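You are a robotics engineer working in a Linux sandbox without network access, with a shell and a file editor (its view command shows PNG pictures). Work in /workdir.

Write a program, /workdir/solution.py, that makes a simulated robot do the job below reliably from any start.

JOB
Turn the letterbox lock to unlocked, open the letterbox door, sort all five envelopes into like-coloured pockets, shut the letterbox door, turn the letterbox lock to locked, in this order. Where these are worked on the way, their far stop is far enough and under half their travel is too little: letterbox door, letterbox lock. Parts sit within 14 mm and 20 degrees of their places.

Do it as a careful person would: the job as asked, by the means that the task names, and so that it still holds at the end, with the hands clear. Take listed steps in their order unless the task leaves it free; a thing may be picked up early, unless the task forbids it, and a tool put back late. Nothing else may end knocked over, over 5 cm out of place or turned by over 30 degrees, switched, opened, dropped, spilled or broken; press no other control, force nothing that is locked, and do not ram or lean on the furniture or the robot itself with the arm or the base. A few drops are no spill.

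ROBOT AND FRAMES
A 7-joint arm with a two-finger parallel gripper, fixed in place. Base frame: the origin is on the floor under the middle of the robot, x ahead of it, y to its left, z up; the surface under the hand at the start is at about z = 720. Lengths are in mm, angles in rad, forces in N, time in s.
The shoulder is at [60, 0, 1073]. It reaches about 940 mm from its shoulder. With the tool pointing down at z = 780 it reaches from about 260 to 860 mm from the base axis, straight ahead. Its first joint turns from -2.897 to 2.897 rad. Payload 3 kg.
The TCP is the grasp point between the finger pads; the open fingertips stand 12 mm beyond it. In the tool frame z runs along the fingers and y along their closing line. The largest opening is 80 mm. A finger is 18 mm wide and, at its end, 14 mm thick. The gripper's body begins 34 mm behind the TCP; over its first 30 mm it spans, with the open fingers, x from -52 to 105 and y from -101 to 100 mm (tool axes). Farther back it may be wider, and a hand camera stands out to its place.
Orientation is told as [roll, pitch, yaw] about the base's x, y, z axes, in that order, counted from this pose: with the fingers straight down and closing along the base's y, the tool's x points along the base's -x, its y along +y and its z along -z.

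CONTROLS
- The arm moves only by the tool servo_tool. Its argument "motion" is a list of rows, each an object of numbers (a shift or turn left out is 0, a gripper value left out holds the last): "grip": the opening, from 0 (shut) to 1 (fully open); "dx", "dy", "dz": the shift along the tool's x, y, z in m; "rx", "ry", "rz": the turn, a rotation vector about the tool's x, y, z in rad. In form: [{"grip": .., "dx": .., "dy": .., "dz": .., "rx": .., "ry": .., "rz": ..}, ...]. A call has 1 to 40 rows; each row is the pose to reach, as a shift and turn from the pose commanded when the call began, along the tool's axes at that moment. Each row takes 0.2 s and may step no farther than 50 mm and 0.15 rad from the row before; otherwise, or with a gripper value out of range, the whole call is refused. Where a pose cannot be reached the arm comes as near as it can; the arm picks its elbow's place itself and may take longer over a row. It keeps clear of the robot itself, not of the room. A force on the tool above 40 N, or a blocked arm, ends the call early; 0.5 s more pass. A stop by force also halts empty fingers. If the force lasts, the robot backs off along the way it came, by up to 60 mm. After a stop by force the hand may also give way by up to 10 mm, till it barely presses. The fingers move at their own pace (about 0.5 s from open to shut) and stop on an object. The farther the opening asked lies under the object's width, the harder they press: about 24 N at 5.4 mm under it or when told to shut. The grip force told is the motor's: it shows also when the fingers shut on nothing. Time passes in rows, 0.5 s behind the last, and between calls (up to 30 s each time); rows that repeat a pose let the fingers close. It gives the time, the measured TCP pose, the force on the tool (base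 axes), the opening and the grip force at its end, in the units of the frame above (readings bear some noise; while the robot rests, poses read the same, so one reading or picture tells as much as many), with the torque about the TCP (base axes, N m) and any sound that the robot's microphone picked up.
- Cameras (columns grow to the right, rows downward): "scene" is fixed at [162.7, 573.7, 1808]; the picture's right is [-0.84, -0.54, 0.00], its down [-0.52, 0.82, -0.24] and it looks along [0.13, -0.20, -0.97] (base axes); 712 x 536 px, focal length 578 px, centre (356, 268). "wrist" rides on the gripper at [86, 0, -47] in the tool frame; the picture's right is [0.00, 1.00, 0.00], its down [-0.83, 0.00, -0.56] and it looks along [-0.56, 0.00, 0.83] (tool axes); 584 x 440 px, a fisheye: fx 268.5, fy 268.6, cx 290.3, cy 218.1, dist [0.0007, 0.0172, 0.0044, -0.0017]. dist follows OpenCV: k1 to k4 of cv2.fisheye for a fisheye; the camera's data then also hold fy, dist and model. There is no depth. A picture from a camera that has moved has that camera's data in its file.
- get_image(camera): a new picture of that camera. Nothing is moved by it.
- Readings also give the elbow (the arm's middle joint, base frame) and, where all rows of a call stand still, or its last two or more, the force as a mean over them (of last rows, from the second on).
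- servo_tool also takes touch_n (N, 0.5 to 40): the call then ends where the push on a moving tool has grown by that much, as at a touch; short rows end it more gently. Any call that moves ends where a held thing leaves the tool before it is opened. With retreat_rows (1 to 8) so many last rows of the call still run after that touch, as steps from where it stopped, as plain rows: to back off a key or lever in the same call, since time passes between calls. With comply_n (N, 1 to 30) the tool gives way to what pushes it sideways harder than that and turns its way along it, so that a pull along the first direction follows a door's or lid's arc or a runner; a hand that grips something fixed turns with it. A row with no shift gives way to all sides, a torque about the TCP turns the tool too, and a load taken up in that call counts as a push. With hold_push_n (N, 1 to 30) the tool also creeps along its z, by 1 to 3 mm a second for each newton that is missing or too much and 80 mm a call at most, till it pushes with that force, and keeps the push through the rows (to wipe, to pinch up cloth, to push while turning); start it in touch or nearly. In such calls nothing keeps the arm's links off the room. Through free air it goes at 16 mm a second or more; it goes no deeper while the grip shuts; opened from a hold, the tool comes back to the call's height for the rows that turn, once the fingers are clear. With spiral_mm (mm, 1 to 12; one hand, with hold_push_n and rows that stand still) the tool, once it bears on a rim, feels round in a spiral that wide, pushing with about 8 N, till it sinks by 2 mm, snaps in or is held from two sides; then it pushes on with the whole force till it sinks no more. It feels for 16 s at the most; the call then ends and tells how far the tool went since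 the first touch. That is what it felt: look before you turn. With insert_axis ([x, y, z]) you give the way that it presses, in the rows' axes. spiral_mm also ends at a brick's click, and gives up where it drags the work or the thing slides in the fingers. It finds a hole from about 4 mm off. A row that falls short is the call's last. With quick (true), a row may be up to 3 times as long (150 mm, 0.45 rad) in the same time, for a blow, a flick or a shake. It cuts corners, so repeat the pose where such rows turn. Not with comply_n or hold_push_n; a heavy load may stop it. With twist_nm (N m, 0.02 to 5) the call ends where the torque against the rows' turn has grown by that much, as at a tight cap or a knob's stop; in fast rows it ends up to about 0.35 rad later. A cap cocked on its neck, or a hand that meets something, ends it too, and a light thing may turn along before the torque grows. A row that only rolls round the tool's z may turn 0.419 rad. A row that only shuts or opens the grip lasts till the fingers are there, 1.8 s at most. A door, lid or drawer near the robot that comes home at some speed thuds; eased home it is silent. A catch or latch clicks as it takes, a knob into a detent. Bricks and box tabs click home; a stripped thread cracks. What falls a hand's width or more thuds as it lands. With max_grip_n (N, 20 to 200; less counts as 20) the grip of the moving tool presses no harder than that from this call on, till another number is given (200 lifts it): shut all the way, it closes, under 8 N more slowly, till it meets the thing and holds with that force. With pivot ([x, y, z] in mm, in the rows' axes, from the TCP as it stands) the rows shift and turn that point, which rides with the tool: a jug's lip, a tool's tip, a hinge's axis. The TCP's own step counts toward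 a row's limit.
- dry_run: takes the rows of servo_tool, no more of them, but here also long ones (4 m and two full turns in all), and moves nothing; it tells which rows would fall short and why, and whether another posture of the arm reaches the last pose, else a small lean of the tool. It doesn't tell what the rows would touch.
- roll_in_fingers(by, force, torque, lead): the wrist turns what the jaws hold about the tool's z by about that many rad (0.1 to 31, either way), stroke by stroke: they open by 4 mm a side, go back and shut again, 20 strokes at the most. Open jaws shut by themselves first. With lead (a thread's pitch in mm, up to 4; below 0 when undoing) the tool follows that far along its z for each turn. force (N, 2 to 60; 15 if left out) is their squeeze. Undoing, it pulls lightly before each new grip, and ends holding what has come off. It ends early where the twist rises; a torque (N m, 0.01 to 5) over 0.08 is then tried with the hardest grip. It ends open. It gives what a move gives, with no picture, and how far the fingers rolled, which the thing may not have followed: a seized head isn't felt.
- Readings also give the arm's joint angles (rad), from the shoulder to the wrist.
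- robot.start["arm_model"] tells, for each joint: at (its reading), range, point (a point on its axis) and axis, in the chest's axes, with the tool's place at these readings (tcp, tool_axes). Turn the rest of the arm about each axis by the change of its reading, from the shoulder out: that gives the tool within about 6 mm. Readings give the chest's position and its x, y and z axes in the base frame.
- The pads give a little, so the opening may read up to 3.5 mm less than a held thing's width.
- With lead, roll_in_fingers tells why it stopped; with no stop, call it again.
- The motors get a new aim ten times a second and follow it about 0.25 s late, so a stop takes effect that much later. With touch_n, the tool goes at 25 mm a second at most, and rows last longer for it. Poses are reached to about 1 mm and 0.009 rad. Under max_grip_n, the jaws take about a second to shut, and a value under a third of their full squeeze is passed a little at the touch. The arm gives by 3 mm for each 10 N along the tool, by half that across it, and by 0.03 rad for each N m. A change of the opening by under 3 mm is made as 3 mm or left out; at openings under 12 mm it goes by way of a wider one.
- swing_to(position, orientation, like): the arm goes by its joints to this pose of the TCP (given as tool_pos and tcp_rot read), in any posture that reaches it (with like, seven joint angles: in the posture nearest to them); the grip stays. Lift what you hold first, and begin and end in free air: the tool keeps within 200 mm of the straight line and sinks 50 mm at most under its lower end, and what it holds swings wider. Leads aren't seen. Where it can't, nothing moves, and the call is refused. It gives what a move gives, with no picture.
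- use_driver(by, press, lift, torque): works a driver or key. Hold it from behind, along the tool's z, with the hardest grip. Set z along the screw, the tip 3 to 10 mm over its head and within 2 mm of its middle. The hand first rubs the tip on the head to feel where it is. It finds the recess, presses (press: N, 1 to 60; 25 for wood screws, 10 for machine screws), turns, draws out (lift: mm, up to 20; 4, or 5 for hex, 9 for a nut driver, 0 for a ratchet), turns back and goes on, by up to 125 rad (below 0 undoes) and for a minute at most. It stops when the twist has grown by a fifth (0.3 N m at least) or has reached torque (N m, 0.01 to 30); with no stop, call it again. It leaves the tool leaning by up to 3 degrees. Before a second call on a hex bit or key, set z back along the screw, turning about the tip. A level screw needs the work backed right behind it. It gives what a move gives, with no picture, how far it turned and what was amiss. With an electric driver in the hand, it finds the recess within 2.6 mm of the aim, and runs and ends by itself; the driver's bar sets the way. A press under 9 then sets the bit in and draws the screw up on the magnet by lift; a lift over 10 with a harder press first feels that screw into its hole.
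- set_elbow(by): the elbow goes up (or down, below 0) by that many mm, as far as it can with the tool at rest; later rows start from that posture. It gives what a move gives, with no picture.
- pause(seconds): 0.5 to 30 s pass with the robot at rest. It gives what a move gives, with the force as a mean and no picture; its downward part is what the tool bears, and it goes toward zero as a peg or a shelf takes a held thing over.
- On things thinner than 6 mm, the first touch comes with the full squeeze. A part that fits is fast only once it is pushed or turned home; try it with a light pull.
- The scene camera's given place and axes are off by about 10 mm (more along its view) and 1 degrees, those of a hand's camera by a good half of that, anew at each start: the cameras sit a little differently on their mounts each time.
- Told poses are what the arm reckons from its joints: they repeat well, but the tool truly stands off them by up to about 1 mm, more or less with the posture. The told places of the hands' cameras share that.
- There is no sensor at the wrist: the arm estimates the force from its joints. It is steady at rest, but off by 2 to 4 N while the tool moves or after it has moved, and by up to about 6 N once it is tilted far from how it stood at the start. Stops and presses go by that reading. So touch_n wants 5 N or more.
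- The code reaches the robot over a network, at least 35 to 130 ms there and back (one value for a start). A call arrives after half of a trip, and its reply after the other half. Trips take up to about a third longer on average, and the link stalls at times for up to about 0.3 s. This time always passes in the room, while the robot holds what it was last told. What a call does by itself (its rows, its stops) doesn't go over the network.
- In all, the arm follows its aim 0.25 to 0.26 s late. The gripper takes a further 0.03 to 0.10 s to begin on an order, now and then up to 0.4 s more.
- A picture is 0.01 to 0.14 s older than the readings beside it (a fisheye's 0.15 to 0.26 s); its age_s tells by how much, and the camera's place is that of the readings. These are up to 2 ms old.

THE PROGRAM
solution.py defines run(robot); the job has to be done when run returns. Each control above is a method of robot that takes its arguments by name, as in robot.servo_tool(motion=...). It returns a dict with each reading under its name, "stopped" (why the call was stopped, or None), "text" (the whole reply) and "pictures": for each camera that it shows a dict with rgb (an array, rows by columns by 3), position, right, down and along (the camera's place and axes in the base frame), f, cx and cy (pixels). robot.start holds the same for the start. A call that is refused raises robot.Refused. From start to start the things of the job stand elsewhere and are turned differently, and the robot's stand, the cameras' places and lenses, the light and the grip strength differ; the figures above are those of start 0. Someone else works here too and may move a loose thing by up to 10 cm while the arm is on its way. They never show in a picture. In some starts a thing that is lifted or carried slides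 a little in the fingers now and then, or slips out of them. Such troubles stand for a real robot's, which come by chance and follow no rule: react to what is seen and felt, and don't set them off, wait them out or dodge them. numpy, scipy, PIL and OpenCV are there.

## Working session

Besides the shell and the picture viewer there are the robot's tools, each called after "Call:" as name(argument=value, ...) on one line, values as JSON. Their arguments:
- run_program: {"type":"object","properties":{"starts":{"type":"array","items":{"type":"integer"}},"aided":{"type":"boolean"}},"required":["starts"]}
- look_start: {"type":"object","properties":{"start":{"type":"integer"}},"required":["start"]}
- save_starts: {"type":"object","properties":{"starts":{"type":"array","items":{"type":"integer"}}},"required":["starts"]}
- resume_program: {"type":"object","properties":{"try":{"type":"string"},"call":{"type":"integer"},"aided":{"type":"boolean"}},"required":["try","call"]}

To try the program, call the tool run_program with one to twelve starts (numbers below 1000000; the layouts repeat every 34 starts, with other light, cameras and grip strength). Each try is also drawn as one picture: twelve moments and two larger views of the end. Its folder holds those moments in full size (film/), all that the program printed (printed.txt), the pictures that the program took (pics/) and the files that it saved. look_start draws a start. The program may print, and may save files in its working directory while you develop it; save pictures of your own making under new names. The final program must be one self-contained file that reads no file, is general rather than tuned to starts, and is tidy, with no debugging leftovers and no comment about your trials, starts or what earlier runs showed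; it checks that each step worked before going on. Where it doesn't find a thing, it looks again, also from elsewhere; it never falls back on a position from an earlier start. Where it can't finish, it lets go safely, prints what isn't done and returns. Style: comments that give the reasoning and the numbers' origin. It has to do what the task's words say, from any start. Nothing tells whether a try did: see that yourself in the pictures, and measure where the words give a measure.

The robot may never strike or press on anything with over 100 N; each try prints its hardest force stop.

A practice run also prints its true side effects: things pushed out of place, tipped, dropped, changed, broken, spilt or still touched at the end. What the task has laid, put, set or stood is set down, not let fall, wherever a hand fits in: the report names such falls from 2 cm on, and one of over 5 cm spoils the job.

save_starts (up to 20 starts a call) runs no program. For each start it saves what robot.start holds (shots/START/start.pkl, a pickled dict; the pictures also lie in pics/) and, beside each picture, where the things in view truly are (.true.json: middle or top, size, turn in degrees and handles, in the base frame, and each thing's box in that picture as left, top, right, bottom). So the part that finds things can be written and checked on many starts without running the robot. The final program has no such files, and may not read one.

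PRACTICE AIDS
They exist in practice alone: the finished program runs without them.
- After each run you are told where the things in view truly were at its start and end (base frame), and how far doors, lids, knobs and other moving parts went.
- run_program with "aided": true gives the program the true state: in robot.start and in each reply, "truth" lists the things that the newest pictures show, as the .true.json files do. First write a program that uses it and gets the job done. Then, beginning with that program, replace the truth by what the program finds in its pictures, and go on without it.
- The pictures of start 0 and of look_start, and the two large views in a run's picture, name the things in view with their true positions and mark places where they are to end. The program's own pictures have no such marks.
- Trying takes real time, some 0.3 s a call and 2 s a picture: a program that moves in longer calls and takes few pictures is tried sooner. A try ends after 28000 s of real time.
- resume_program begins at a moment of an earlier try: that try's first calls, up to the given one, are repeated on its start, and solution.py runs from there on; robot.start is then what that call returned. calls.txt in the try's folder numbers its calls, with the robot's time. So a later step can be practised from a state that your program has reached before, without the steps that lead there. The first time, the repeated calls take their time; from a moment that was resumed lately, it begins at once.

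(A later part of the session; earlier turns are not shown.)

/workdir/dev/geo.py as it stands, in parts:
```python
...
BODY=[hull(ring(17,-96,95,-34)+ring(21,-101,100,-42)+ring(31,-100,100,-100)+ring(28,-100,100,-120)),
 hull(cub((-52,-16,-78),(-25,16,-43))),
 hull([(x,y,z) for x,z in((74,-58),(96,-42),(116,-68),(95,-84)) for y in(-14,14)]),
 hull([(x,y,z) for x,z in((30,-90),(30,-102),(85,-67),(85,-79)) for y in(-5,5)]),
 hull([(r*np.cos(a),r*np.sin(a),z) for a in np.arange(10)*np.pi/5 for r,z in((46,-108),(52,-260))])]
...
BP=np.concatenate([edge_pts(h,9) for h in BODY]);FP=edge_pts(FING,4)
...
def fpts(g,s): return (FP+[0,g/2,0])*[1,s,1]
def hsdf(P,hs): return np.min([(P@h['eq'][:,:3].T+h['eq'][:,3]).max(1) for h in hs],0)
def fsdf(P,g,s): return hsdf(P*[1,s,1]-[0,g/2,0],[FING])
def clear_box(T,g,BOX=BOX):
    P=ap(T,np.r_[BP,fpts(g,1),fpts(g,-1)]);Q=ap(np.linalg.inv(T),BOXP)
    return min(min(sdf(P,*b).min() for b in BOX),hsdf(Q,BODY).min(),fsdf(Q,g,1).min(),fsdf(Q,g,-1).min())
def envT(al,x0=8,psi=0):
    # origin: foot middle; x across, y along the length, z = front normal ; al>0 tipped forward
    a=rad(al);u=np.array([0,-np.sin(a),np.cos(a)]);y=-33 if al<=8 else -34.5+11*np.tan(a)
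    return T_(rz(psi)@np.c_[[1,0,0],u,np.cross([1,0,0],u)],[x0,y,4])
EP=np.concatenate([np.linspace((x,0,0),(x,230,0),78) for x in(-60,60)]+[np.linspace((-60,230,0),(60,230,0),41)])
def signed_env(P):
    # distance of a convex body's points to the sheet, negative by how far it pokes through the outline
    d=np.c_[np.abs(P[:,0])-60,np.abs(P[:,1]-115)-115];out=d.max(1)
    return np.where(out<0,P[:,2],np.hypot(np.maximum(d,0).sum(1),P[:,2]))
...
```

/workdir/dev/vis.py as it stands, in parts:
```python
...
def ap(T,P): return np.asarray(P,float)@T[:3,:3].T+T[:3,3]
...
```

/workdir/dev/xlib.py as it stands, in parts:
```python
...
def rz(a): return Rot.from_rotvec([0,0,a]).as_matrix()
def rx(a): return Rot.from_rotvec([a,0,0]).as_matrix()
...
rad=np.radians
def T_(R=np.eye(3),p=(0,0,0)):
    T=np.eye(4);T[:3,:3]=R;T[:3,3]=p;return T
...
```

```bash
cd /workdir && cat dev/kin.py dev/xplan.py dev/geo.py dev/s1.py
```

```text
# ---- arm model
DH=((0,333,0),(0,0,-1),(0,316,1),(82.5,0,1),(-82.5,384,-1),(0,0,1),(88,0,1))
Q_SIGN=np.array([1,1,1,-1,1,-1,1.]);Q_ZERO=np.array([0,0,0,0,0,np.pi,np.pi/4])
QLIM=np.array([[-2.86234, 2.86234], [-1.72788, 1.72788], [-2.86234, 2.86234], [0.10472, 3.03687], [-2.86234, 2.86234], [-0.57596, 3.12414], [-3.64774, 2.07694]])
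FOOT=T_(p=(60,0,740))
FLANGE=T_(rz(-np.pi/4+np.pi),(0,0,207))
def links(q):
    q=np.atleast_2d(q);th=q*Q_SIGN+Q_ZERO;n=len(q)
    F=np.empty((n,9,4,4));F[:,0]=FOOT
    c,s=np.cos(th),np.sin(th);A=np.zeros((n,4,4));A[:,3,3]=1
    for i,(a,d,sa) in enumerate(DH):
        ca=1-abs(sa)
        A[:,0,0]=c[:,i];A[:,0,1]=-s[:,i];A[:,0,3]=a
        A[:,1,0]=s[:,i]*ca;A[:,1,1]=c[:,i]*ca;A[:,1,2]=-sa;A[:,1,3]=-sa*d
        A[:,2,0]=s[:,i]*sa;A[:,2,1]=c[:,i]*sa;A[:,2,2]=ca;A[:,2,3]=ca*d
        F[:,i+1]=F[:,i]@A
    F[:,8]=F[:,7]@FLANGE
    return F
def logR(R):
    v=np.stack([R[...,2,1]-R[...,1,2],R[...,0,2]-R[...,2,0],R[...,1,0]-R[...,0,1]],-1)/2
    s=np.linalg.norm(v,axis=-1);a=np.arctan2(s,(np.trace(R,axis1=-2,axis2=-1)-1)/2)
    return v*(a/np.maximum(s,1e-9))[...,None]
def jac(F):
    z=F[:,1:8,:3,2]*Q_SIGN[None,:,None];r=F[:,8:9,:3,3]-F[:,1:8,:3,3]
    return np.concatenate([np.cross(z,r)/300,z],2).transpose(0,2,1)
def ik(T,q,iters=30,margin=0.05):
    q=np.array(np.atleast_2d(q),float)
    for i in range(iters+1):
        F=links(q);e=np.c_[(T[...,:3,3]-F[:,8,:3,3])/300,logR(T[...,:3,:3]@F[:,8,:3,:3].transpose(0,2,1))]
        err=np.linalg.norm(e,axis=1)
        if i==iters or err.max()<1e-3: break
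        J=jac(F);lam=1e-4+0.03*err[:,None,None]**2
        dq=(J.transpose(0,2,1)@np.linalg.solve(J@J.transpose(0,2,1)+lam*np.eye(6),e[...,None]))[...,0]
        dq*=np.minimum(1,0.5/np.maximum(np.abs(dq).max(1),1e-9))[:,None]
        q=np.clip(q+dq,QLIM[:,0]+margin,QLIM[:,1]-margin)
    return q,err<4e-3
SPH=[(0,0,0,60,95),(0,-70,0,50,80),(1,0,-80,0,60),(1,0,-30,0,60),(1,0,0,-120,60),(1,0,0,-170,60),
(2,0,0,30,60),(2,0,0,80,60),(2,0,-120,0,60),(2,0,-170,0,60),
(3,0,0,-60,55),(3,0,0,-100,60),(3,80,60,0,55),(3,80,20,0,55),
(4,0,0,20,55),(4,0,0,60,55),(4,-80,95,0,60),(4,-80,60,0,55),
(5,0,55,0,55),(5,0,80,0,50),(5,0,0,-220,60),(5,0,45,-175,50),(5,0,75,-135,38),(5,0,88,-95,36),(5,0,92,-55,38),
(6,0,0,0,52),(6,45,10,0,50),(6,88,35,0,50),(6,88,-15,0,48),
(7,0,0,70,46),(7,25,45,82,25),(7,45,25,82,25),(7,42,62,85,22),(7,62,42,85,22)]
SPH+=[(8,0,y,-58,25) for y in(-78,-47,-16,16,47,78)]+[(8,0,y,-94,32) for y in(-72,-36,0,36,72)]
SPH+=[(8,87,0,-49,22),(8,58,0,-72,14),(8,-38,0,-50,19)]
SPH+=[(8,0,y,z,r) for y in(-44,-15,15,44) for z,r in((0,14),(-22,20))]
SPH=np.array(SPH,float);SL=SPH[:,0].astype(int)
def spheres(F,extra=None):
    S=SPH if extra is None else np.r_[SPH,np.c_[np.full(len(extra),8),extra]]
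    G=F[:,S[:,0].astype(int)];return np.einsum('nsij,sj->nsi',G[...,:3,:3],S[:,1:4])+G[...,:3,3],S[:,4],S[:,0]
def gap(q,obst,extra=None,detail=False):
    P,r,l=spheres(links(q),extra);m=l>=3;out=[]
    for T,h in obst:
        d=np.abs((P[:,m]-T[:3,3])@T[:3,:3])-h
        out.append((np.linalg.norm(np.maximum(d,0),axis=2)+np.minimum(d.max(2),0)-r[m]).min(1))
    a=l<=2;b=l>=5
    out.append((np.linalg.norm(P[:,a,None]-P[:,None,b],axis=3)-r[a,None]-r[None,b]).min((1,2))-15)
    a=(l==5)&(np.arange(len(l))>=20)|(l==4);b=l==8
    out.append((np.linalg.norm(P[:,a,None]-P[:,None,b],axis=3)-r[a,None]-r[None,b]).min((1,2))+10)
    return np.array(out).T if detail else np.min(out,0)
def block(F,lo,hi): lo=np.array(lo,float);hi=np.array(hi,float);return F@T_(p=(lo+hi)/2),(hi-lo)/2
def seeds(n,rng=np.random.default_rng(0)): return rng.uniform(QLIM[:,0],QLIM[:,1],(n,7))
def track(Ts,q):
    Q=[];ok=np.ones(len(q),bool)
    for T in Ts:
        q2,o=ik(T,q,8);ok&=o&(np.abs(q2-q).max(1)<0.45);q=q2;Q.append(q)
    return np.array(Q).transpose(1,0,2),ok
def about(p,R): return T_(R,np.array(p)-R@np.array(p,float))
def postures(Ts,obst,n=150,extra=None):
    q,ok=ik(Ts[0],seeds(n),40,0.15);q=q[ok]
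    if not len(q): return []
    Q,ok=track(Ts,q);Q=Q[ok]
    if not len(Q): return []
    g=gap(Q.reshape(-1,7),obst,extra).reshape(len(Q),-1).min(1)
    m=np.minimum(Q-QLIM[:,0],QLIM[:,1]-Q).min((1,2))
    sv=np.linalg.svd(jac(links(Q.reshape(-1,7))),compute_uv=False)[:,-1].reshape(len(Q),-1).min(1)
    sc=np.minimum(g,40)/40+np.minimum(m,0.4)/0.4+np.minimum(sv,0.2)/0.2-5*(g<5)
    return [(sc[i],g[i],m[i],sv[i],Q[i]) for i in np.argsort(-sc)]
K=np.array([59,-68,143.]);H=np.array([-86,-44.7,0])
turn=lambda a:about(K,ry(rad(a)));door=lambda a:about(H,rz(-rad(a)))
def world(x,ang=0,box=True):
    ob=[block(T_(),(-2000,-2000,0),(2000,2000,720)),block(x.thing('sorting rack'),(-128,-86,0),(128,86,125))]
    if 'letter stand' in x.truth: ob.append(block(x.thing('letter stand'),(-118,-58,0),(118,62,116)))
    if box:
        B=x.box();ob+=[block(B,(-108,-50,0),(108,50,292)),block(B@door(ang),(-86,-52,16),(86,-38,262)),block(B@door(ang),(45,-75,130),(73,-20,156))]
    return ob
def jline(a,b,step=0.04):
    n=int(np.abs(b-a).max()/step)+2;return a+(b-a)*np.linspace(0,1,n)[:,None]
def route(a,b,ob,extra=None):
    need=min(25,gap(a,ob,extra)[0]-2,gap(b,ob,extra)[0]-2)
    free=lambda u,v:gap(jline(u,v),ob,extra).min()>=need
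    if free(a,b): return [b]
    rng=np.random.default_rng(1);best=None
    for sg in(0.2,0.4,0.7,1.0,1.4):
        for i in range(150):
            v=np.clip((a+b)/2+rng.normal(0,sg,7),QLIM[:,0]+.1,QLIM[:,1]-.1)
            L=np.linalg.norm(v-a)+np.linalg.norm(v-b)
            if (best is None or L<best[0]) and gap(v,ob,extra)[0]>40 and free(a,v) and free(v,b): best=(L,v)
        if best: return [best[1],b]
    raise RuntimeError('no route')
def joints_to(x,b,ob,extra=None):
    a=np.array(x.last['joint angles'])
    for v in route(a,b,ob,extra):
        n=int(np.abs(v-a).max()/0.7)+1
        for i in range(n):
            q=a+(v-a)*(i+1)/n;x.swing(links(q)[0,8],q);e=np.abs(q-x.last['joint angles']).max()
            if e>0.05: print('   joint error',e)
        a=v
def reach(x,Ts,ob,ob2=None,extra=None):
    r=postures(Ts,ob if ob2 is None else ob2,200,extra);q0=np.array(x.last['joint angles'])
    r.sort(key=lambda t:-t[0]+0.1*np.linalg.norm(t[4][0]-q0));print('posture',np.round(r[0][:4],2),r[0][4][0].round(2),r[0][4][-1].round(2))
    joints_to(x,r[0][4][0],ob,extra)
def tr(x,*n):
    x.note(x.r.get_image(camera='wrist')) if 0 else None
    for k in n:
        t=x.truth.get(k,{});print('    ',k,{a:t[a] for a in('centre','yaw','tilt','now','foot_top_z') if a in t})
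exec(open('/workdir/dev/vis.py').read())
from scipy.spatial import ConvexHull
import itertools
def hull(P):
    P=np.array(P,float);h=ConvexHull(P);eq=np.unique(h.equations.round(6),axis=0)
    E={}
    for s,e in zip(h.simplices,h.equations):
        for a,b in itertools.combinations(sorted(s),2): E.setdefault((a,b),[]).append(e)
    ed=[k for k,v in E.items() if np.abs(v[0]-v[1]).max()>1e-4]
    return dict(P=P,eq=eq,ed=ed)
def edge_pts(h,step):
    return np.concatenate([np.linspace(h['P'][a],h['P'][b],int(np.linalg.norm(h['P'][a]-h['P'][b])/step)+2) for a,b in h['ed']])
def cub(lo,hi): return [p for p in itertools.product(*zip(lo,hi))]
def ring(x,y0,y1,z): return [(i*x,j,z) for i in(-1,1) for j in(y0,y1)]
BODY=[hull(ring(17,-96,95,-34)+ring(21,-101,100,-42)+ring(31,-100,100,-100)+ring(28,-100,100,-120)),
 hull(cub((-52,-16,-78),(-25,16,-43))),
 hull([(x,y,z) for x,z in((74,-58),(96,-42),(116,-68),(95,-84)) for y in(-14,14)]),
 hull([(x,y,z) for x,z in((30,-90),(30,-102),(85,-67),(85,-79)) for y in(-5,5)]),
 hull([(r*np.cos(a),r*np.sin(a),z) for a in np.arange(10)*np.pi/5 for r,z in((46,-108),(52,-260))])]
FING=hull(ring(9,0,14,12)+ring(9,0,14,-6)+ring(10.5,0,26,-23)+ring(10.5,0,26,-36))
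BP=np.concatenate([edge_pts(h,9) for h in BODY]);FP=edge_pts(FING,4)
H=np.array([-86,-44.7,0])
def about(p,R): return T_(R,np.array(p)-R@np.array(p,float))
def boxparts(ang=110):
    I=np.eye(4);D=about(H,rz(-rad(ang)));o=[]
    for s in(-1,1):
        o+=[(I,sorted((s*92,s*108)),(-50,-35),(0,292)),(I,sorted((s*104,s*108)),(-50,50),(0,292)),(I,sorted((s*92,s*108)),(35,50),(0,292))]
    o+=[(I,(-108,108),(-50,-35),(0,15)),(I,(-108,108),(-50,-35),(277,292)),(I,(-108,108),(47,60),(0,292)),(I,(-108,108),(-50,50),(288,292)),(I,(-108,108),(35,50),(0,15)),(I,(-108,108),(-50,50),(0,4)),(I,(-999,999),(-999,999),(-50,0))]
    o+=[(D,(-92.5,92.5),(-50,-39),(14,278)),(D,(-80,80),(-45,-22),(245,275)),(D,(49,69),(-45,-20),(90,153))]
    return [(np.linalg.inv(T@T_(p=np.mean([x,y,z],1))),np.diff([x,y,z],axis=1)[:,0]/2) for T,x,y,z in o]
BOX=boxparts()
def sdf(P,Ti,h):
    d=np.abs(ap(Ti,P))-h;return np.linalg.norm(np.maximum(d,0),axis=-1)+np.minimum(d.max(-1),0)
BOXP=np.concatenate([np.linspace((x,y,15),(x,y,277),45) for x,y in((92,-35),(92,-50),(104,-48),(-79,-42))]+[np.linspace((-92,y,z),(92,y,z),30) for y in(-35,-50) for z in(15,277)])
def fpts(g,s): return (FP+[0,g/2,0])*[1,s,1]
def hsdf(P,hs): return np.min([(P@h['eq'][:,:3].T+h['eq'][:,3]).max(1) for h in hs],0)
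def fsdf(P,g,s): return hsdf(P*[1,s,1]-[0,g/2,0],[FING])
def clear_box(T,g,BOX=BOX):
    P=ap(T,np.r_[BP,fpts(g,1),fpts(g,-1)]);Q=ap(np.linalg.inv(T),BOXP)
    return min(min(sdf(P,*b).min() for b in BOX),hsdf(Q,BODY).min(),fsdf(Q,g,1).min(),fsdf(Q,g,-1).min())
def envT(al,x0=8,psi=0):
    # origin: foot middle; x across, y along the length, z = front normal ; al>0 tipped forward
    a=rad(al);u=np.array([0,-np.sin(a),np.cos(a)]);y=-33 if al<=8 else -34.5+11*np.tan(a)
    return T_(rz(psi)@np.c_[[1,0,0],u,np.cross([1,0,0],u)],[x0,y,4])
EP=np.concatenate([np.linspace((x,0,0),(x,230,0),78) for x in(-60,60)]+[np.linspace((-60,230,0),(60,230,0),41)])
def signed_env(P):
    # distance of a convex body's points to the sheet, negative by how far it pokes through the outline
    d=np.c_[np.abs(P[:,0])-60,np.abs(P[:,1]-115)-115];out=d.max(1)
    return np.where(out<0,P[:,2],np.hypot(np.maximum(d,0).sum(1),P[:,2]))
def draw(T,g,E,name=None,BOX=BOX):
    ims=[]
    for V in(np.array([[1,0,0],[0,0,-1.]]),np.array([[1,0,0],[0,-1,0.]]),np.array([[0,1,0],[0,0,-1.]])):
        im=np.full((400,400,3),255,np.uint8);o=np.array([180,380]) if V[0,0] and V[1,2] else (np.array([180,70]) if V[0,0] else np.array([330,380]))
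        def ln(a,b,c): cv2.line(im,tuple((V@a+o).astype(int)),tuple((V@b+o).astype(int)),c,1,cv2.LINE_AA)
        for Ti,h in BOX:
            if h[0]>500: continue
            hh=hull(cub(-h,h));P=ap(np.linalg.inv(Ti),hh['P'])
            for a,b in hh['ed']: ln(P[a],P[b],(190,190,190))
        for h in BODY:
            P=ap(T,h['P'])
            for a,b in h['ed']: ln(P[a],P[b],(200,80,0))
        for s,c in((1,(0,0,255)),(-1,(0,160,0))):
            P=ap(T,(FING['P']+[0,g/2,0])*[1,s,1])
            for a,b in FING['ed']: ln(P[a],P[b],c)
        P=ap(E,[(-60,0,0),(60,0,0),(60,230,0),(-60,230,0)])
        for i in range(4): ln(P[i],P[i-1],(0,130,200))
        ims.append(im)
    return np.vstack(ims)
exec(open('/workdir/dev/geo.py').read())
from scipy.optimize import minimize
import sys
def pose(v,side,sB,E):
    # v: yaw,pitch,roll, s along the edge, offset out, depth behind ; B = finger sB
    R=rz(v[0])@rx(-v[1])@np.c_[[0,0,-1],[-1,0,0],[0,1,0]]@rz(v[2])
    tip=ap(E,[side*(60+v[4]),v[3],-v[5]])
    return T_(R,tip-R@[0,sB*(v[6]/2+7),6])
def ev(v,side,sB,E):
    g=np.clip(v[6],0,80);T=pose(v,side,sB,E);Ei=np.linalg.inv(E)@T;Q=ap(np.linalg.inv(Ei),EP)
    cb=clear_box(T,g)
    ce=min(signed_env(ap(Ei,np.r_[BP,fpts(g,-sB)])).min(),hsdf(Q,BODY).min(),fsdf(Q,g,-sB).min())
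    cB=fsdf(Q,g,sB).min();P=ap(Ei,fpts(g,sB));
    # finger's root must be in front, its crossing outside the edge
    cross=np.abs(P[:,2])<2.5;ok=(side*P[cross,0]-60).min() if cross.any() else -abs(P[:,2]).min()
    ov=np.minimum(60-side*P[:,0],-P[:,2]*2).max()
    return cb,ce,min(cB,ok+1),ov,np.degrees(np.arccos(-sB*Ei[2,1]))
def cost(v,side,sB,E,pmin):
    cb,ce,cB,ov,mis=ev(v,side,sB,E)
    return -ov+3*max(0,4-cb)+3*max(0,4-ce)+3*max(0,0.3-cB)+100*max(0,rad(pmin)-v[1])+max(0,v[6]-80)+max(0,-v[6])+max(0,60-v[3])*.3
rng=np.random.default_rng(0);ims=[]
for side,x0 in((1,8),(1,-12),(-1,8),(-1,28)):
    E=envT(-20,x0);res=[]
    for sB in(1,-1):
        c=[np.array([rng.uniform(-.8,.8),rng.uniform(.4,1),rng.uniform(-3.14,3.14),rng.uniform(40,170),rng.uniform(3,10),rng.uniform(3,12),80]) for _ in range(500)]
        c.sort(key=lambda v:cost(v,side,sB,E,22))
        for v in c[:5]:
            sc=np.array([.1,.1,.2,15,3,3,8])
            r=minimize(cost,v,args=(side,sB,E,22),method='Nelder-Mead',options=dict(maxfev=700,initial_simplex=np.r_[[v],v+np.diag(sc)*[1,1,1,1,1,1,-1]]));res.append((r.fun,sB,r.x))
    res.sort(key=lambda t:t[0])
    for f,sB,v in res[:3]: print(side,x0,sB,round(f,1),np.degrees(v[:3]).round(),v[3:].round(),np.round(ev(v,side,sB,E),1),flush=True)
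    f,sB,v=res[0];ims.append(draw(pose(v,side,sB,E),v[6],E))
cv2.imwrite('/workdir/dev/m1.png',np.hstack(ims))
```

```bash
cd /workdir && ls runs/007_start32 runs/007_start32/* | head -80; cat runs/007_start32/calls.txt | tail -30; cat dev/e5.py; cat dev/vis.py; cat dev/mont.py; cat start0/pics/000_scene.true.json 2>/dev/null | head -100; ls shots/0 shots/0/*
```

```text
runs/007_start32/calls.txt
runs/007_start32/film.png
runs/007_start32/printed.txt
runs/007_start32/solution.py
runs/007_start32/x_00_wrist.pkl
runs/007_start32/x_00_wrist.png
runs/007_start32/x_01_scene.pkl
runs/007_start32/x_01_scene.png
runs/007_start32/x_02_wrist.pkl
runs/007_start32/x_02_wrist.png
runs/007_start32/x_03_wrist.pkl
runs/007_start32/x_03_wrist.png
runs/007_start32/x_04_wrist.pkl
runs/007_start32/x_04_wrist.png
runs/007_start32/x_05_scene.pkl
runs/007_start32/x_05_scene.png

runs/007_start32:
calls.txt
film
film.png
pics
printed.txt
solution.py
x_00_wrist.pkl
x_00_wrist.png
x_01_scene.pkl
x_01_scene.png
x_02_wrist.pkl
x_02_wrist.png
x_03_wrist.pkl
x_03_wrist.png
x_04_wrist.pkl
x_04_wrist.png
x_05_scene.pkl
x_05_scene.png

runs/007_start32/film:
00_0s.png
01_5s.png
02_11s.png
03_21s.png
04_27s.png
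05_33s.png
06_40s.png
07_45s.png
08_48s.png
09_59s.png
10_60s.png
11_60s.png

runs/007_start32/pics:
041_wrist.json
041_wrist.png
050_scene.json
050_scene.png
054_wrist.json
054_wrist.png
057_wrist.json
057_wrist.png
062_wrist.json
062_wrist.png
063_scene.json
063_scene.png
23 25.7 s servo_tool
24 27.2 s servo_tool
25 28.6 s servo_tool
26 28.7 s get_image
27 28.8 s get_image
28 30.3 s servo_tool
29 31.4 s servo_tool
30 33.2 s servo_tool
31 34.5 s servo_tool
32 36.3 s swing_to
33 37.9 s swing_to
34 38.0 s get_image
35 40.1 s servo_tool
36 41.9 s servo_tool
37 43.7 s servo_tool
38 45.4 s servo_tool
39 46.6 s servo_tool
40 48.0 s servo_tool
41 48.1 s get_image
42 49.8 s servo_tool
43 51.6 s swing_to
44 52.8 s swing_to
45 52.9 s get_image
46 54.2 s swing_to
47 54.3 s get_image
48 56.0 s swing_to
49 57.7 s swing_to
50 59.3 s swing_to
51 59.4 s get_image
52 59.6 s get_image
def look(eye,at,up):
    # tool pose whose camera sits at eye and looks at 'at'
    al=unit(np.array(at,float)-eye);dn=-unit(np.array(up,float)-al*(al@up));rt=np.cross(dn,al)
    C=T_(np.c_[rt,dn,al],eye);M=T_(np.c_[[0,1,0],[-.8275,0,-.5615],[-.5615,0,.8275]],[86,0,-47])
    return C@np.linalg.inv(M)
def run(robot):
    x=X(robot);B=x.box();Rk=x.thing('sorting rack');ob=world(x)
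    def view(F,eye,at,up):
        T=F@look(eye,at,up)
        if postures([T],ob) and postures([T],ob)[0][1]>15: reach(x,[T],ob);x.pic()
        else: print('skip',eye)
    view(B,[0,-230,170],[0,-50,110],[0,0,-1])
    view(B,[-90,-200,230],[0,-50,130],[0,0,-1])
    view(B,[100,-200,230],[0,-50,130],[0,0,-1])
    view(B,[20,-200,200],[0,-50,140],[1,0,0])
    view(B,[-20,-200,200],[0,-50,140],[-1,0,0])
    view(B,[60,-170,330],[0,-50,160],[0,0,-1])
    view(B,[0,-260,330],[0,-50,200],[0,0,1])
    for e,u in(([0,0,300],[1,0,0]),([0,0,300],[-1,0,0]),([0,0,300],[0,1,0]),([0,0,300],[0,-1,0]),([-210,0,260],[-1,0,0]),([210,0,260],[1,0,0]),([0,-190,240],[0,-1,0]),([0,190,240],[0,1,0])):
        view(Rk,e,[0,0,90],u)
    S=x.thing('letter stand')
    for e,u in(([0,0,300],[1,0,0]),([0,0,300],[-1,0,0]),([-230,0,230],[-1,0,0]),([230,0,230],[1,0,0]),([0,-150,240],[0,-1,0]),([0,150,240],[0,-1,0])):
        view(S,e,[0,0,70],u)
    # hand against the scene camera, in its picture's middle
    c=robot.start['pictures']['scene'];p=c['position']+330*c['along']
    for k,(zz,xx) in enumerate(((c['right'],c['along']),(c['right'],c['down']),(c['right'],-c['along']),(-c['right'],c['along']),(-c['right'],c['down']),(-c['right'],-c['down']),(c['down'],c['right']),(-c['down'],c['right']),(c['down'],c['along']),(-c['down'],c['along']),(-c['along'],c['right']),(-c['along'],c['down']))):
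        T=T_(frame(zz,xx),p)@T_(p=(0,0,50))
        r=postures([T],ob)
        if r and r[0][1]>25 and r[0][2]>0.2:
            try: reach(x,[T],ob+[block(T_(p=c['position']),(-90,-90,-70),(90,90,100))]);x.pic('scene')
            except Exception as e: print('fail',e)
exec(open('/workdir/dev/xlib.py').read())
from scipy.optimize import least_squares
from mont import mont
np.set_printoptions(precision=2,suppress=True,linewidth=200)
L=lambda f:pickle.load(open(f,'rb'))
def camT(p,cal=None):
    C=T_(np.c_[p['right'],p['down'],p['along']],p['position'])
    return C if cal is None else C@T_(Rot.from_rotvec(cal[3:6]).as_matrix(),cal[:3])
def proj(p,P,cal=None):
    C=camT(p,cal);v=(P-C[:3,3])@C[:3,:3]
    if 'dist' not in p: return np.stack([p['f']*v[...,0]/v[...,2]+p['cx'],p['f']*v[...,1]/v[...,2]+p['cy']],-1)
    r=np.hypot(v[...,0],v[...,1])+1e-9;t=np.arctan2(r,v[...,2]);k=p['dist'];t2=t*t
    s=t*(1+t2*(k[0]+t2*(k[1]+t2*(k[2]+t2*k[3]))))/r
    return np.stack([p['f']*v[...,0]*s+p['cx'],p['fy']*v[...,1]*s+p['cy']],-1)
def ray(p,uv,cal=None):
    uv=np.asarray(uv,float);x=(uv[...,0]-p['cx'])/p['f'];y=(uv[...,1]-p['cy'])/p.get('fy',p['f']);C=camT(p,cal)
    if 'dist' not in p: v=np.stack([x,y,np.ones_like(x)],-1)
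    else:
        r=np.hypot(x,y)+1e-12;t=r.copy();k=p['dist']
        for _ in range(8): t2=t*t;t=r/(1+t2*(k[0]+t2*(k[1]+t2*(k[2]+t2*k[3]))))
        v=np.stack([x/r*np.sin(t),y/r*np.sin(t),np.cos(t)],-1)
    v=v/np.linalg.norm(v,axis=-1,keepdims=True);return C[:3,3],v@C[:3,:3].T
def ap(T,P): return np.asarray(P,float)@T[:3,:3].T+T[:3,3]
def rect(p,F,ur,vr,res,cal=None):
    # plane z=0 of F ; image row 0 = v max
    u=np.arange(ur[0],ur[1],res);v=np.arange(vr[1],vr[0],-res);U,V=np.meshgrid(u,v)
    uv=proj(p,ap(F,np.stack([U,V,0*U],-1)),cal).astype(np.float32)
    return cv2.remap(p['rgb'][...,::-1],uv[...,0],uv[...,1],cv2.INTER_CUBIC)
def grid(im,ur,vr,res,step=10,gain=1):
    im=np.clip(im.astype(float)*gain,0,255).astype(np.uint8);o=im.copy()
    for u in range(int(np.ceil(ur[0]/step))*step,int(ur[1]),step):
        c=int(round((u-ur[0])/res));cv2.line(o,(c,0),(c,9999),(0,255,255) if u%(5*step)==0 else (255,255,0),1)
        if u%(2*step)==0: cv2.putText(im,str(u),(c-8,im.shape[0]-3),0,0.35,(0,0,255),1);cv2.putText(o,str(u),(c-8,im.shape[0]-3),0,0.35,(0,0,255),1)
    for v in range(int(np.ceil(vr[0]/step))*step,int(vr[1]),step):
        r=int(round((vr[1]-v)/res));cv2.line(o,(0,r),(9999,r),(0,255,255) if v%(5*step)==0 else (255,255,0),1)
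        if v%(2*step)==0: cv2.putText(im,str(v),(0,r+4),0,0.35,(0,0,255),1);cv2.putText(o,str(v),(0,r+4),0,0.35,(0,0,255),1)
    return cv2.addWeighted(im,0.75,o,0.25,0)
def rg(p,F,ur,vr,res,cal=None,gain=1,step=10): return grid(rect(p,F,ur,vr,res,cal),ur,vr,res,step,gain)
XZ=lambda y:T_(np.c_[[1,0,0],[0,0,1],[0,-1,0]],[0,y,0])
YZ=lambda x:T_(np.c_[[0,1,0],[0,0,1],[1,0,0]],[x,0,0])
XY=lambda z:T_(p=[0,0,z])
import sys,cv2,numpy as np
def mont(files,out,cols=3,scale=1.0,labels=None):
    ims=[cv2.imread(f) if isinstance(f,str) else f for f in files]
    h=max(i.shape[0] for i in ims); w=max(i.shape[1] for i in ims)
    rows=(len(ims)+cols-1)//cols
    M=np.zeros((rows*h,cols*w,3),np.uint8)
    for k,i in enumerate(ims):
        i=i.copy()
        lab=labels[k] if labels else (files[k][-34:] if isinstance(files[k],str) else str(k))
        cv2.putText(i,str(lab),(4,16),0,0.55,(0,255,255),1,cv2.LINE_AA)
        M[k//cols*h:k//cols*h+i.shape[0],k%cols*w:k%cols*w+i.shape[1]]=i
    if scale!=1: M=cv2.resize(M,None,fx=scale,fy=scale,interpolation=cv2.INTER_AREA if scale<1 else cv2.INTER_CUBIC)
    cv2.imwrite(out,M)
if __name__=='__main__':
    mont(sys.argv[4:],sys.argv[1],int(sys.argv[2]),float(sys.argv[3]))
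shots/0/start.pkl

shots/0:
pics
start.pkl

shots/0/pics:
000_scene.json
000_scene.png
000_scene.true.json
000_wrist.json
000_wrist.png
000_wrist.true.json
```

View /workdir/start0/pics/000_scene.png

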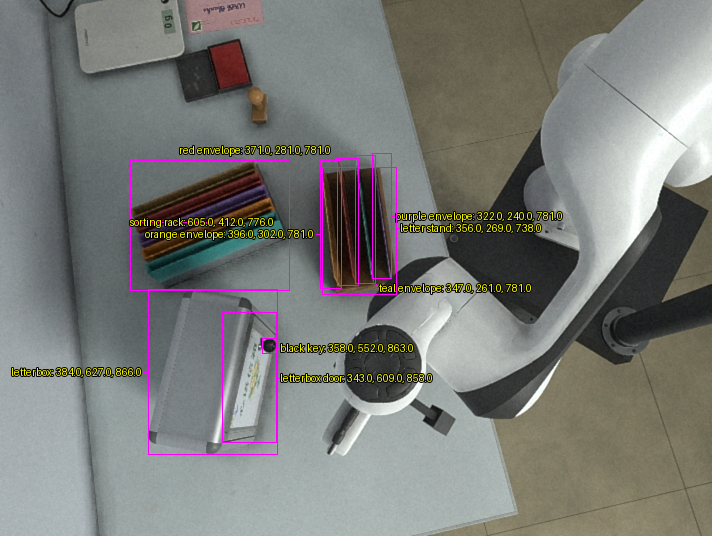

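```bash
cd /workdir && python3 dev/mont.py dev/m2.png 2 1.3 runs/007_start32/x_02_wrist.png runs/007_start32/x_03_wrist.png runs/007_start32/x_04_wrist.png runs/007_start32/x_05_scene.png; cat runs/007_start32/printed.txt | tail -30; cat dev/e4.py; cat dev/e3.py
```

```text
     letterbox door {'centre': [649.0, 412.0, 858.0], 'now': 110.2}
     brown envelope {'centre': [721.0, 246.0, 832.0], 'yaw': 156.0, 'tilt': 70, 'foot_top_z': [724.0, 940.0]}
 t 46.6 p [597.8, 446.3, 965.1] F [0.0, -1.0, 0.1] M [-0.1, 0.03, 0.04] op 0.0 28.5 q [1.457, 0.892, -1.073, 1.492, 0.803, 1.246, 1.482] stop None 
     letterbox {'centre': [711.0, 258.0, 866.0], 'yaw': -118.0, 'tilt': 0, 'foot_top_z': [720.0, 1012.0]}
     letterbox door {'centre': [656.0, 420.0, 858.0], 'now': 112.0}
     brown envelope {'centre': [714.0, 247.0, 832.0], 'yaw': 152.0, 'tilt': 70, 'foot_top_z': [724.0, 940.0]}
 t 48.0 p [586.8, 431.8, 1060.5] F [1.8, -0.2, -2.1] M [0.05, 0.15, 0.04] op 0.0 28.1 q [1.525, 0.771, -1.19, 1.471, 0.717, 1.384, 1.456] stop None 
     letterbox {'centre': [711.0, 258.0, 866.0], 'yaw': -118.0, 'tilt': 0, 'foot_top_z': [720.0, 1012.0]}
     letterbox door {'centre': [656.0, 420.0, 858.0], 'now': 112.0}
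     brown envelope {'centre': [714.0, 247.0, 832.0], 'yaw': 152.0, 'tilt': 70, 'foot_top_z': [724.0, 940.0]}
grip t 49.8 p [587.0, 431.7, 1060.2] F [1.5, -0.7, -1.4] M [0.12, 0.1, 0.04] op 80.0 0.1 q [1.524, 0.773, -1.19, 1.471, 0.717, 1.384, 1.456] stop None 
posture [ 3.   58.75  0.64  0.41] [ 2.08  1.09 -1.38  2.29  0.74  0.42  0.74] [ 2.08  1.09 -1.38  2.29  0.74  0.42  0.74]
swing t 51.6 p [625.8, 283.8, 1051.2] F [3.7, -1.9, -0.9] M [0.26, 0.4, 0.01] op 80.0 0.0 q [1.887, 0.967, -1.511, 2.054, 0.586, 0.677, 0.932] stop None 
swing t 52.8 p [553.2, 306.9, 959.9] F [3.2, -1.7, 0.8] M [0.21, 0.26, 0.07] op 80.0 0.0 q [2.077, 1.073, -1.379, 2.3, 0.721, 0.407, 0.757] stop None 
     letterbox {'centre': [711.0, 258.0, 866.0], 'yaw': -118.0, 'tilt': 0, 'foot_top_z': [720.0, 1012.0]}
     letterbox door {'centre': [656.0, 420.0, 858.0], 'now': 112.0}
     brown envelope {'centre': [714.0, 247.0, 832.0], 'yaw': 152.0, 'tilt': 70, 'foot_top_z': [724.0, 940.0]}
posture [ 2.57 22.67  0.46  0.33] [ 1.86  1.27 -1.26  2.14  0.93  0.31  0.65] [ 1.86  1.27 -1.26  2.14  0.93  0.31  0.65]
swing t 54.2 p [622.0, 286.7, 919.9] F [3.2, -1.2, 0.4] M [0.18, 0.3, 0.03] op 80.0 0.1 q [1.847, 1.244, -1.25, 2.147, 0.897, 0.286, 0.665] stop None 
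     letterbox {'centre': [711.0, 258.0, 866.0], 'yaw': -118.0, 'tilt': 0, 'foot_top_z': [720.0, 1012.0]}
     letterbox door {'centre': [656.0, 420.0, 858.0], 'now': 112.0}
     brown envelope {'centre': [714.0, 247.0, 832.0], 'yaw': 152.0, 'tilt': 70, 'foot_top_z': [724.0, 940.0]}
posture [ 2.6  28.25  0.36  0.35] [ 1.96  1.3  -1.31  2.34  2.5   0.47 -1.17] [ 1.96  1.3  -1.31  2.34  2.5   0.47 -1.17]
swing t 56.0 p [605.0, 252.0, 914.9] F [5.2, -1.3, 0.1] M [0.12, 0.33, 0.01] op 80.0 0.0 q [1.868, 1.204, -1.241, 2.217, 1.384, 0.286, 0.066] stop None 
   joint error 0.06001052514874056
swing t 57.7 p [590.5, 230.3, 908.6] F [3.3, -1.5, 0.5] M [0.16, 0.36, 0.03] op 80.0 0.1 q [1.911, 1.255, -1.278, 2.267, 1.969, 0.377, -0.579] stop None 
swing t 59.3 p [580.3, 218.5, 910.2] F [5.7, -1.3, -0.3] M [0.24, 0.42, 0.19] op 80.0 0.0 q [1.963, 1.314, -1.314, 2.34, 2.494, 0.473, -1.154] stop None 
     letterbox {'centre': [711.0, 258.0, 866.0], 'yaw': -118.0, 'tilt': 0, 'foot_top_z': [720.0, 1012.0]}
     letterbox door {'centre': [656.0, 420.0, 858.0], 'now': 112.0}
     brown envelope {'centre': [714.0, 247.0, 832.0], 'yaw': 152.0, 'tilt': 70, 'foot_top_z': [724.0, 940.0]}
def run(robot):
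    x=X(robot);B=T_(rz(rad(-114)),[717,256,720]);st=lambda:tr(x,'letterbox','letterbox door','brown envelope')
    x.box=lambda:B
    x.thing=lambda n:{'sorting rack':T_(rz(rad(162)),[697,-77,720]),'letter stand':T_(rz(rad(-66)),[419,-88,720])}[n];x.truth['letter stand']=1
    x.go(T_(p=[0,0,40])@x.cmd,grip=0)
    D=frame([0,0,-1],[0,-1,0])
    push=lambda a,z=245:B@door(a)@T_(p=(60,-28,z))@T_(rz(rad(a)*0.6)@D)
    Ts=[push(50,330),push(50,280)]+[push(a) for a in range(50,116,5)]
    reach(x,Ts,world(x,60),world(x,box=False));x.pic()
    x.path(Ts[1:3],step=15);st()
    for a in(70,90,105,112): x.path([push(a-d) for d in(15,12,9,6,3,0) if a-d>{70:50,90:70,105:90,112:105}[a]]);st()
    x.path([push(105),push(105,340)]);st();x.pic('scene')
    x.grip(80)
    for p,z in(([20,-170,240],[0,1,-1.0]),([10,-100,200],[0,1,-0.8]),([90,-110,190],[-0.6,1,-0.8])):
        reach(x,[B@T_(frame(z,[0,0,-1]),p)],world(x,112));x.pic();st()
    x.pic('scene')
def run(robot):
    x=X(robot);B=x.box();b=rad(35)
    z=np.array([np.sin(b),np.cos(b),0]);G=T_(frame(z,[1,0,0]),K)
    Ts=[B@G@T_(p=(0,0,-d)) for d in(70,40,20)]+[B@turn(a)@G for a in range(0,91,10)]+[B@door(a)@turn(90)@G for a in range(8,65,8)]
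    x.grip(30)
    reach(x,Ts,world(x),world(x,box=False));x.pic()
    x.go(B@G@T_(p=(0,0,-20)));x.go(B@G,step=8);x.pic();st=lambda:tr(x,'letterbox','letterbox lock','black key','letterbox door','brown envelope')
    st();x.grip(0);x.pic();st()
    for a in(10,45,80,90,95):
        x.path([B@turn(a-d)@G for d in((25,15,5,0) if a in(45,80) else (0,))],tag=f'turn {a}');st()
    x.go(B@turn(90)@G)
    x.pic()
    for a in(2,5,10,20,30,40,50,60):
        x.path([B@door(a-d)@turn(90)@G for d in((7.5,5,2.5,0) if a>10 else (0,))],tag=f'door {a}');st()
    x.pic();x.pic('scene')
    x.grip(30)
    x.go(x.cmd@T_(p=[0,0,-50]));st()
    x.go(T_(p=[0,0,200])@x.cmd);x.pic();st()
    reach(x,[B@T_(frame([0,1,-1.1],[0,-1,-1]),[90,-170,250])],world(x,60));x.pic();x.pic('scene');st()
```

View /workdir/dev/m2.png

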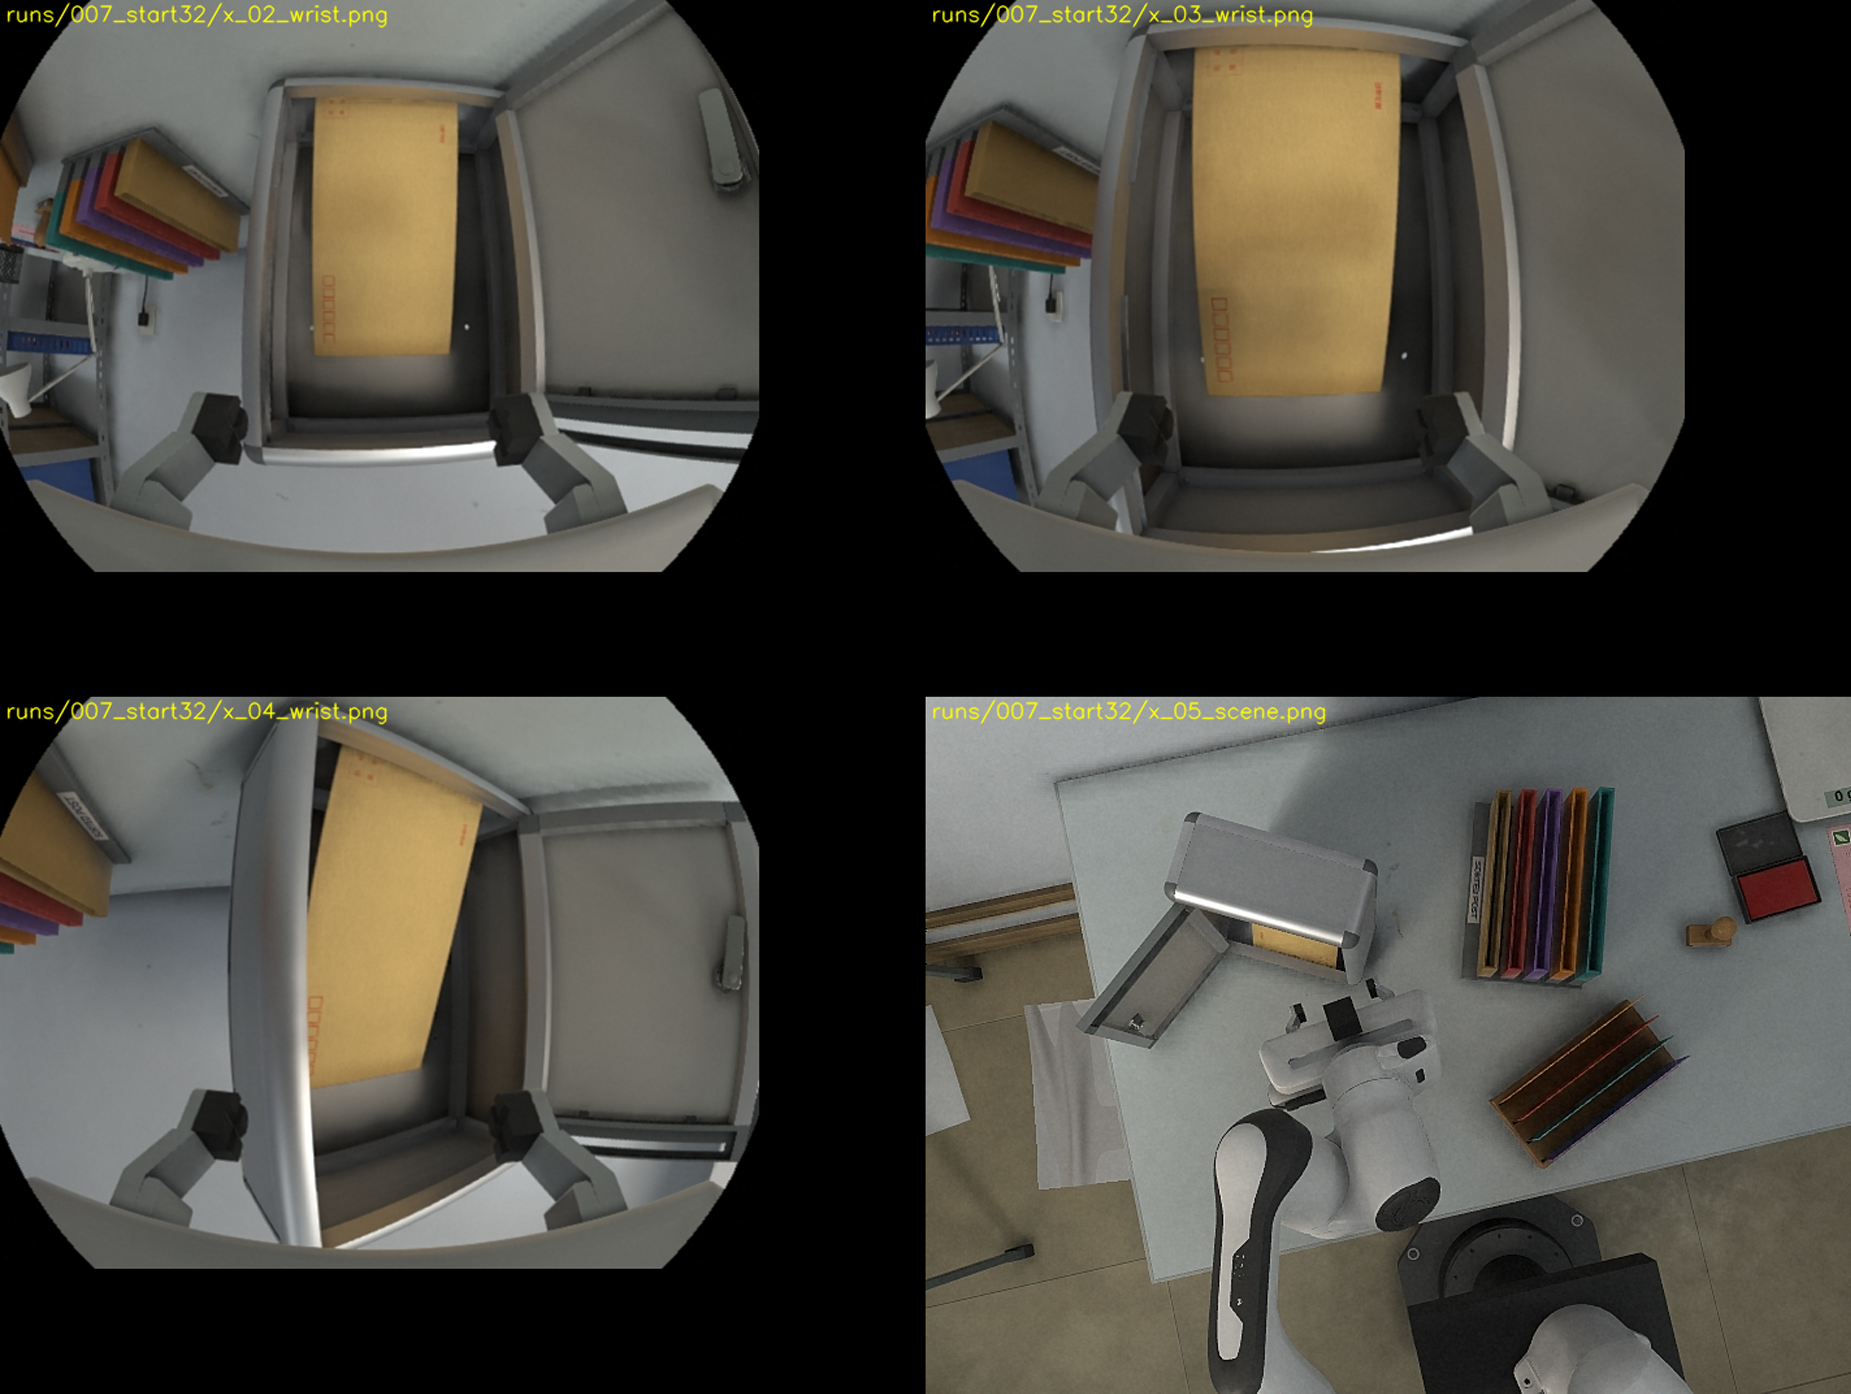

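```bash
cd /workdir && cat > dev/s2.py <<'E'
exec(open('/workdir/dev/geo.py').read())
# survey: for a finger-B contact at the right edge, clearance as function of yaw,pitch,roll
def pose(yaw,pitch,roll,s,dep,E,g=80,sB=-1,out=0.0):
    R=rz(rad(yaw))@rx(-rad(pitch))@np.c_[[0,0,-1],[-1,0,0],[0,1,0]]@rz(rad(roll))
    tip=ap(E,[60+12,s,-dep]);T=T_(R,tip-R@[0,sB*(g/2+7),12])
    # slide along the envelope's x until B touches the edge
    line=ap(E,np.linspace((60,0,0),(60,230,0),231))
    for i in range(6):
        d=fsdf(ap(np.linalg.inv(T),line),g,sB).min();T[:3,3]-=E[:3,0]*(d-out)
    return T
def ev(T,E,g=80,sB=-1):
    Ei=np.linalg.inv(E)@T;Q=ap(np.linalg.inv(Ei),EP)
    ce=min(signed_env(ap(Ei,BP)).min(),hsdf(Q,BODY).min());cA=min(signed_env(ap(Ei,fpts(g,-sB))).min(),fsdf(Q,g,-sB).min())
    line=np.linspace((60,0,0),(60,230,0),461);q=ap(np.linalg.inv(Ei),line);d=fsdf(q,g,sB);c=q[d.argmin()]
    P=ap(Ei,fpts(g,sB));ov=np.where(P[:,2]<0,60-P[:,0],-99).max()
    return clear_box(T,g),ce,cA,ov,c
if __name__=='__main__':
  for x0 in(8,-12,-32):
    E=envT(-20,x0);res=[]
    for yaw in(20,27,35,42,50):
      for pitch in(25,35,45):
        for roll in(-120,-105,-90,-75,-60):
          for s in(80,110,140):
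            T=pose(yaw,pitch,roll,s,12,E);e=ev(T,E);res.append((min(e[:3]),yaw,pitch,roll,s,e))
    for yaw in(20,27,35,42,50):
        r=sorted([t for t in res if t[1]==yaw],key=lambda t:-t[0])
        for t in r[:2]: print(x0,t[1:5],np.round(t[5][:4],1),t[5][4].round(1))
E
cd dev && time python3 s2.py; python3 -c "
exec(open('/workdir/dev/geo.py').read())
print(rz(rad(35))@rx(-rad(40))@np.c_[[0,0,-1],[-1,0,0],[0,1,0]]@rz(rad(-88)))"
```

```text
8 (20, 25, -90, 110) [-22.1  30.   10.9   2.3] [ -9.4 -57.2   1.8]
8 (20, 35, -90, 80) [-23.4  19.6  12.3   2.2] [ -9.5 -58.2  -0.5]
8 (27, 25, -90, 140) [-21.5  29.8  13.8   3. ] [ -9.3 -57.    2.6]
8 (27, 45, -105, 140) [-21.5  10.6  32.2   1.5] [ -9.3 -57.8   0.3]
8 (35, 45, -90, 140) [-11.8  10.   26.7   3.1] [ -9.6 -58.3  -1.1]
8 (35, 25, -90, 140) [-11.9  29.4  16.8   3.4] [ -9.3 -56.9   3.5]
8 (42, 35, -90, 140) [-6.2 19.  20.5  3.8] [ -9.4 -56.9   2.5]
8 (42, 45, -90, 140) [-6.8  9.7 28.9  3.3] [ -9.5 -58.1   0. ]
8 (50, 35, -105, 140) [-4.6 17.9 37.7  2.5] [ -9.3 -56.1   5.8]
8 (50, 35, -90, 110) [-4.9 18.  23.1  4.1] [ -9.2 -56.8   3.3]
-12 (20, 35, -90, 80) [-14.9  19.6  12.3   2.2] [ -9.5 -58.2  -0.5]
-12 (20, 35, -105, 80) [-15.3  20.2  28.9   1.1] [ -9.5 -57.6   1.2]
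-12 (27, 35, -105, 80) [-21.2  20.4  30.9   1.7] [ -9.4 -57.2   2.4]
-12 (27, 35, -90, 80) [-21.2  19.7  14.9   2.8] [ -9.5 -57.8   0.5]
-12 (35, 25, -105, 80) [-24.2  30.1  32.6   2.5] [ -9.3 -56.1   4.9]
-12 (35, 25, -90, 110) [-24.3  29.5  16.8   3.4] [ -9.3 -56.9   3.5]
-12 (42, 45, -90, 140) [-17.5   9.7  28.9   3.3] [ -9.5 -58.1   0. ]
-12 (42, 35, -90, 140) [-18.5  19.   20.5   3.8] [ -9.4 -56.9   2.5]
-12 (50, 25, -90, 140) [-7.6 27.5 21.6  4.1] [ -9.2 -56.    4.9]
-12 (50, 45, -90, 140) [-8.8  9.  31.4  3.8] [ -9.4 -57.4   1.3]
-32 (20, 35, -90, 110) [-0.5 19.7 12.4  2.2] [ -9.5 -58.2  -0.5]
-32 (20, 45, -90, 80) [-0.9  9.9 22.6  2. ] [ -9.6 -59.1  -3.6]
-32 (27, 45, -90, 80) [-5.9 10.  24.3  2.6] [ -9.5 -58.9  -2.5]
-32 (27, 45, -75, 80) [-7.5  8.7 22.5  3.1] [ -9.3 -40.3   4.8]
-32 (35, 45, -75, 80) [-14.7   8.4  24.1   4.8] [ -9.3 -40.4   5.6]
-32 (35, 35, -90, 80) [-15.4  19.4  18.2   3.4] [ -9.4 -57.4   1.6]
-32 (42, 45, -60, 80) [-20.6   9.6  25.8   3.2] [ -9.3 -40.4   5.8]
-32 (42, 45, -75, 80) [-20.8   8.   26.    5.6] [ -9.7 -59.3  -4. ]
-32 (50, 45, -120, 140) [-18.7  13.5  51.7   1.4] [ -9.2 -55.9   6.6]
-32 (50, 45, -105, 140) [-19.2   8.   39.1   2.5] [ -9.1 -56.4   4.3]
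[[ 0.83  0.34 -0.44]
 [ 0.55 -0.55  0.63]
 [-0.03 -0.77 -0.64]]
real	0m2.086s
user	0m2.058s
sys	0m0.100s
```

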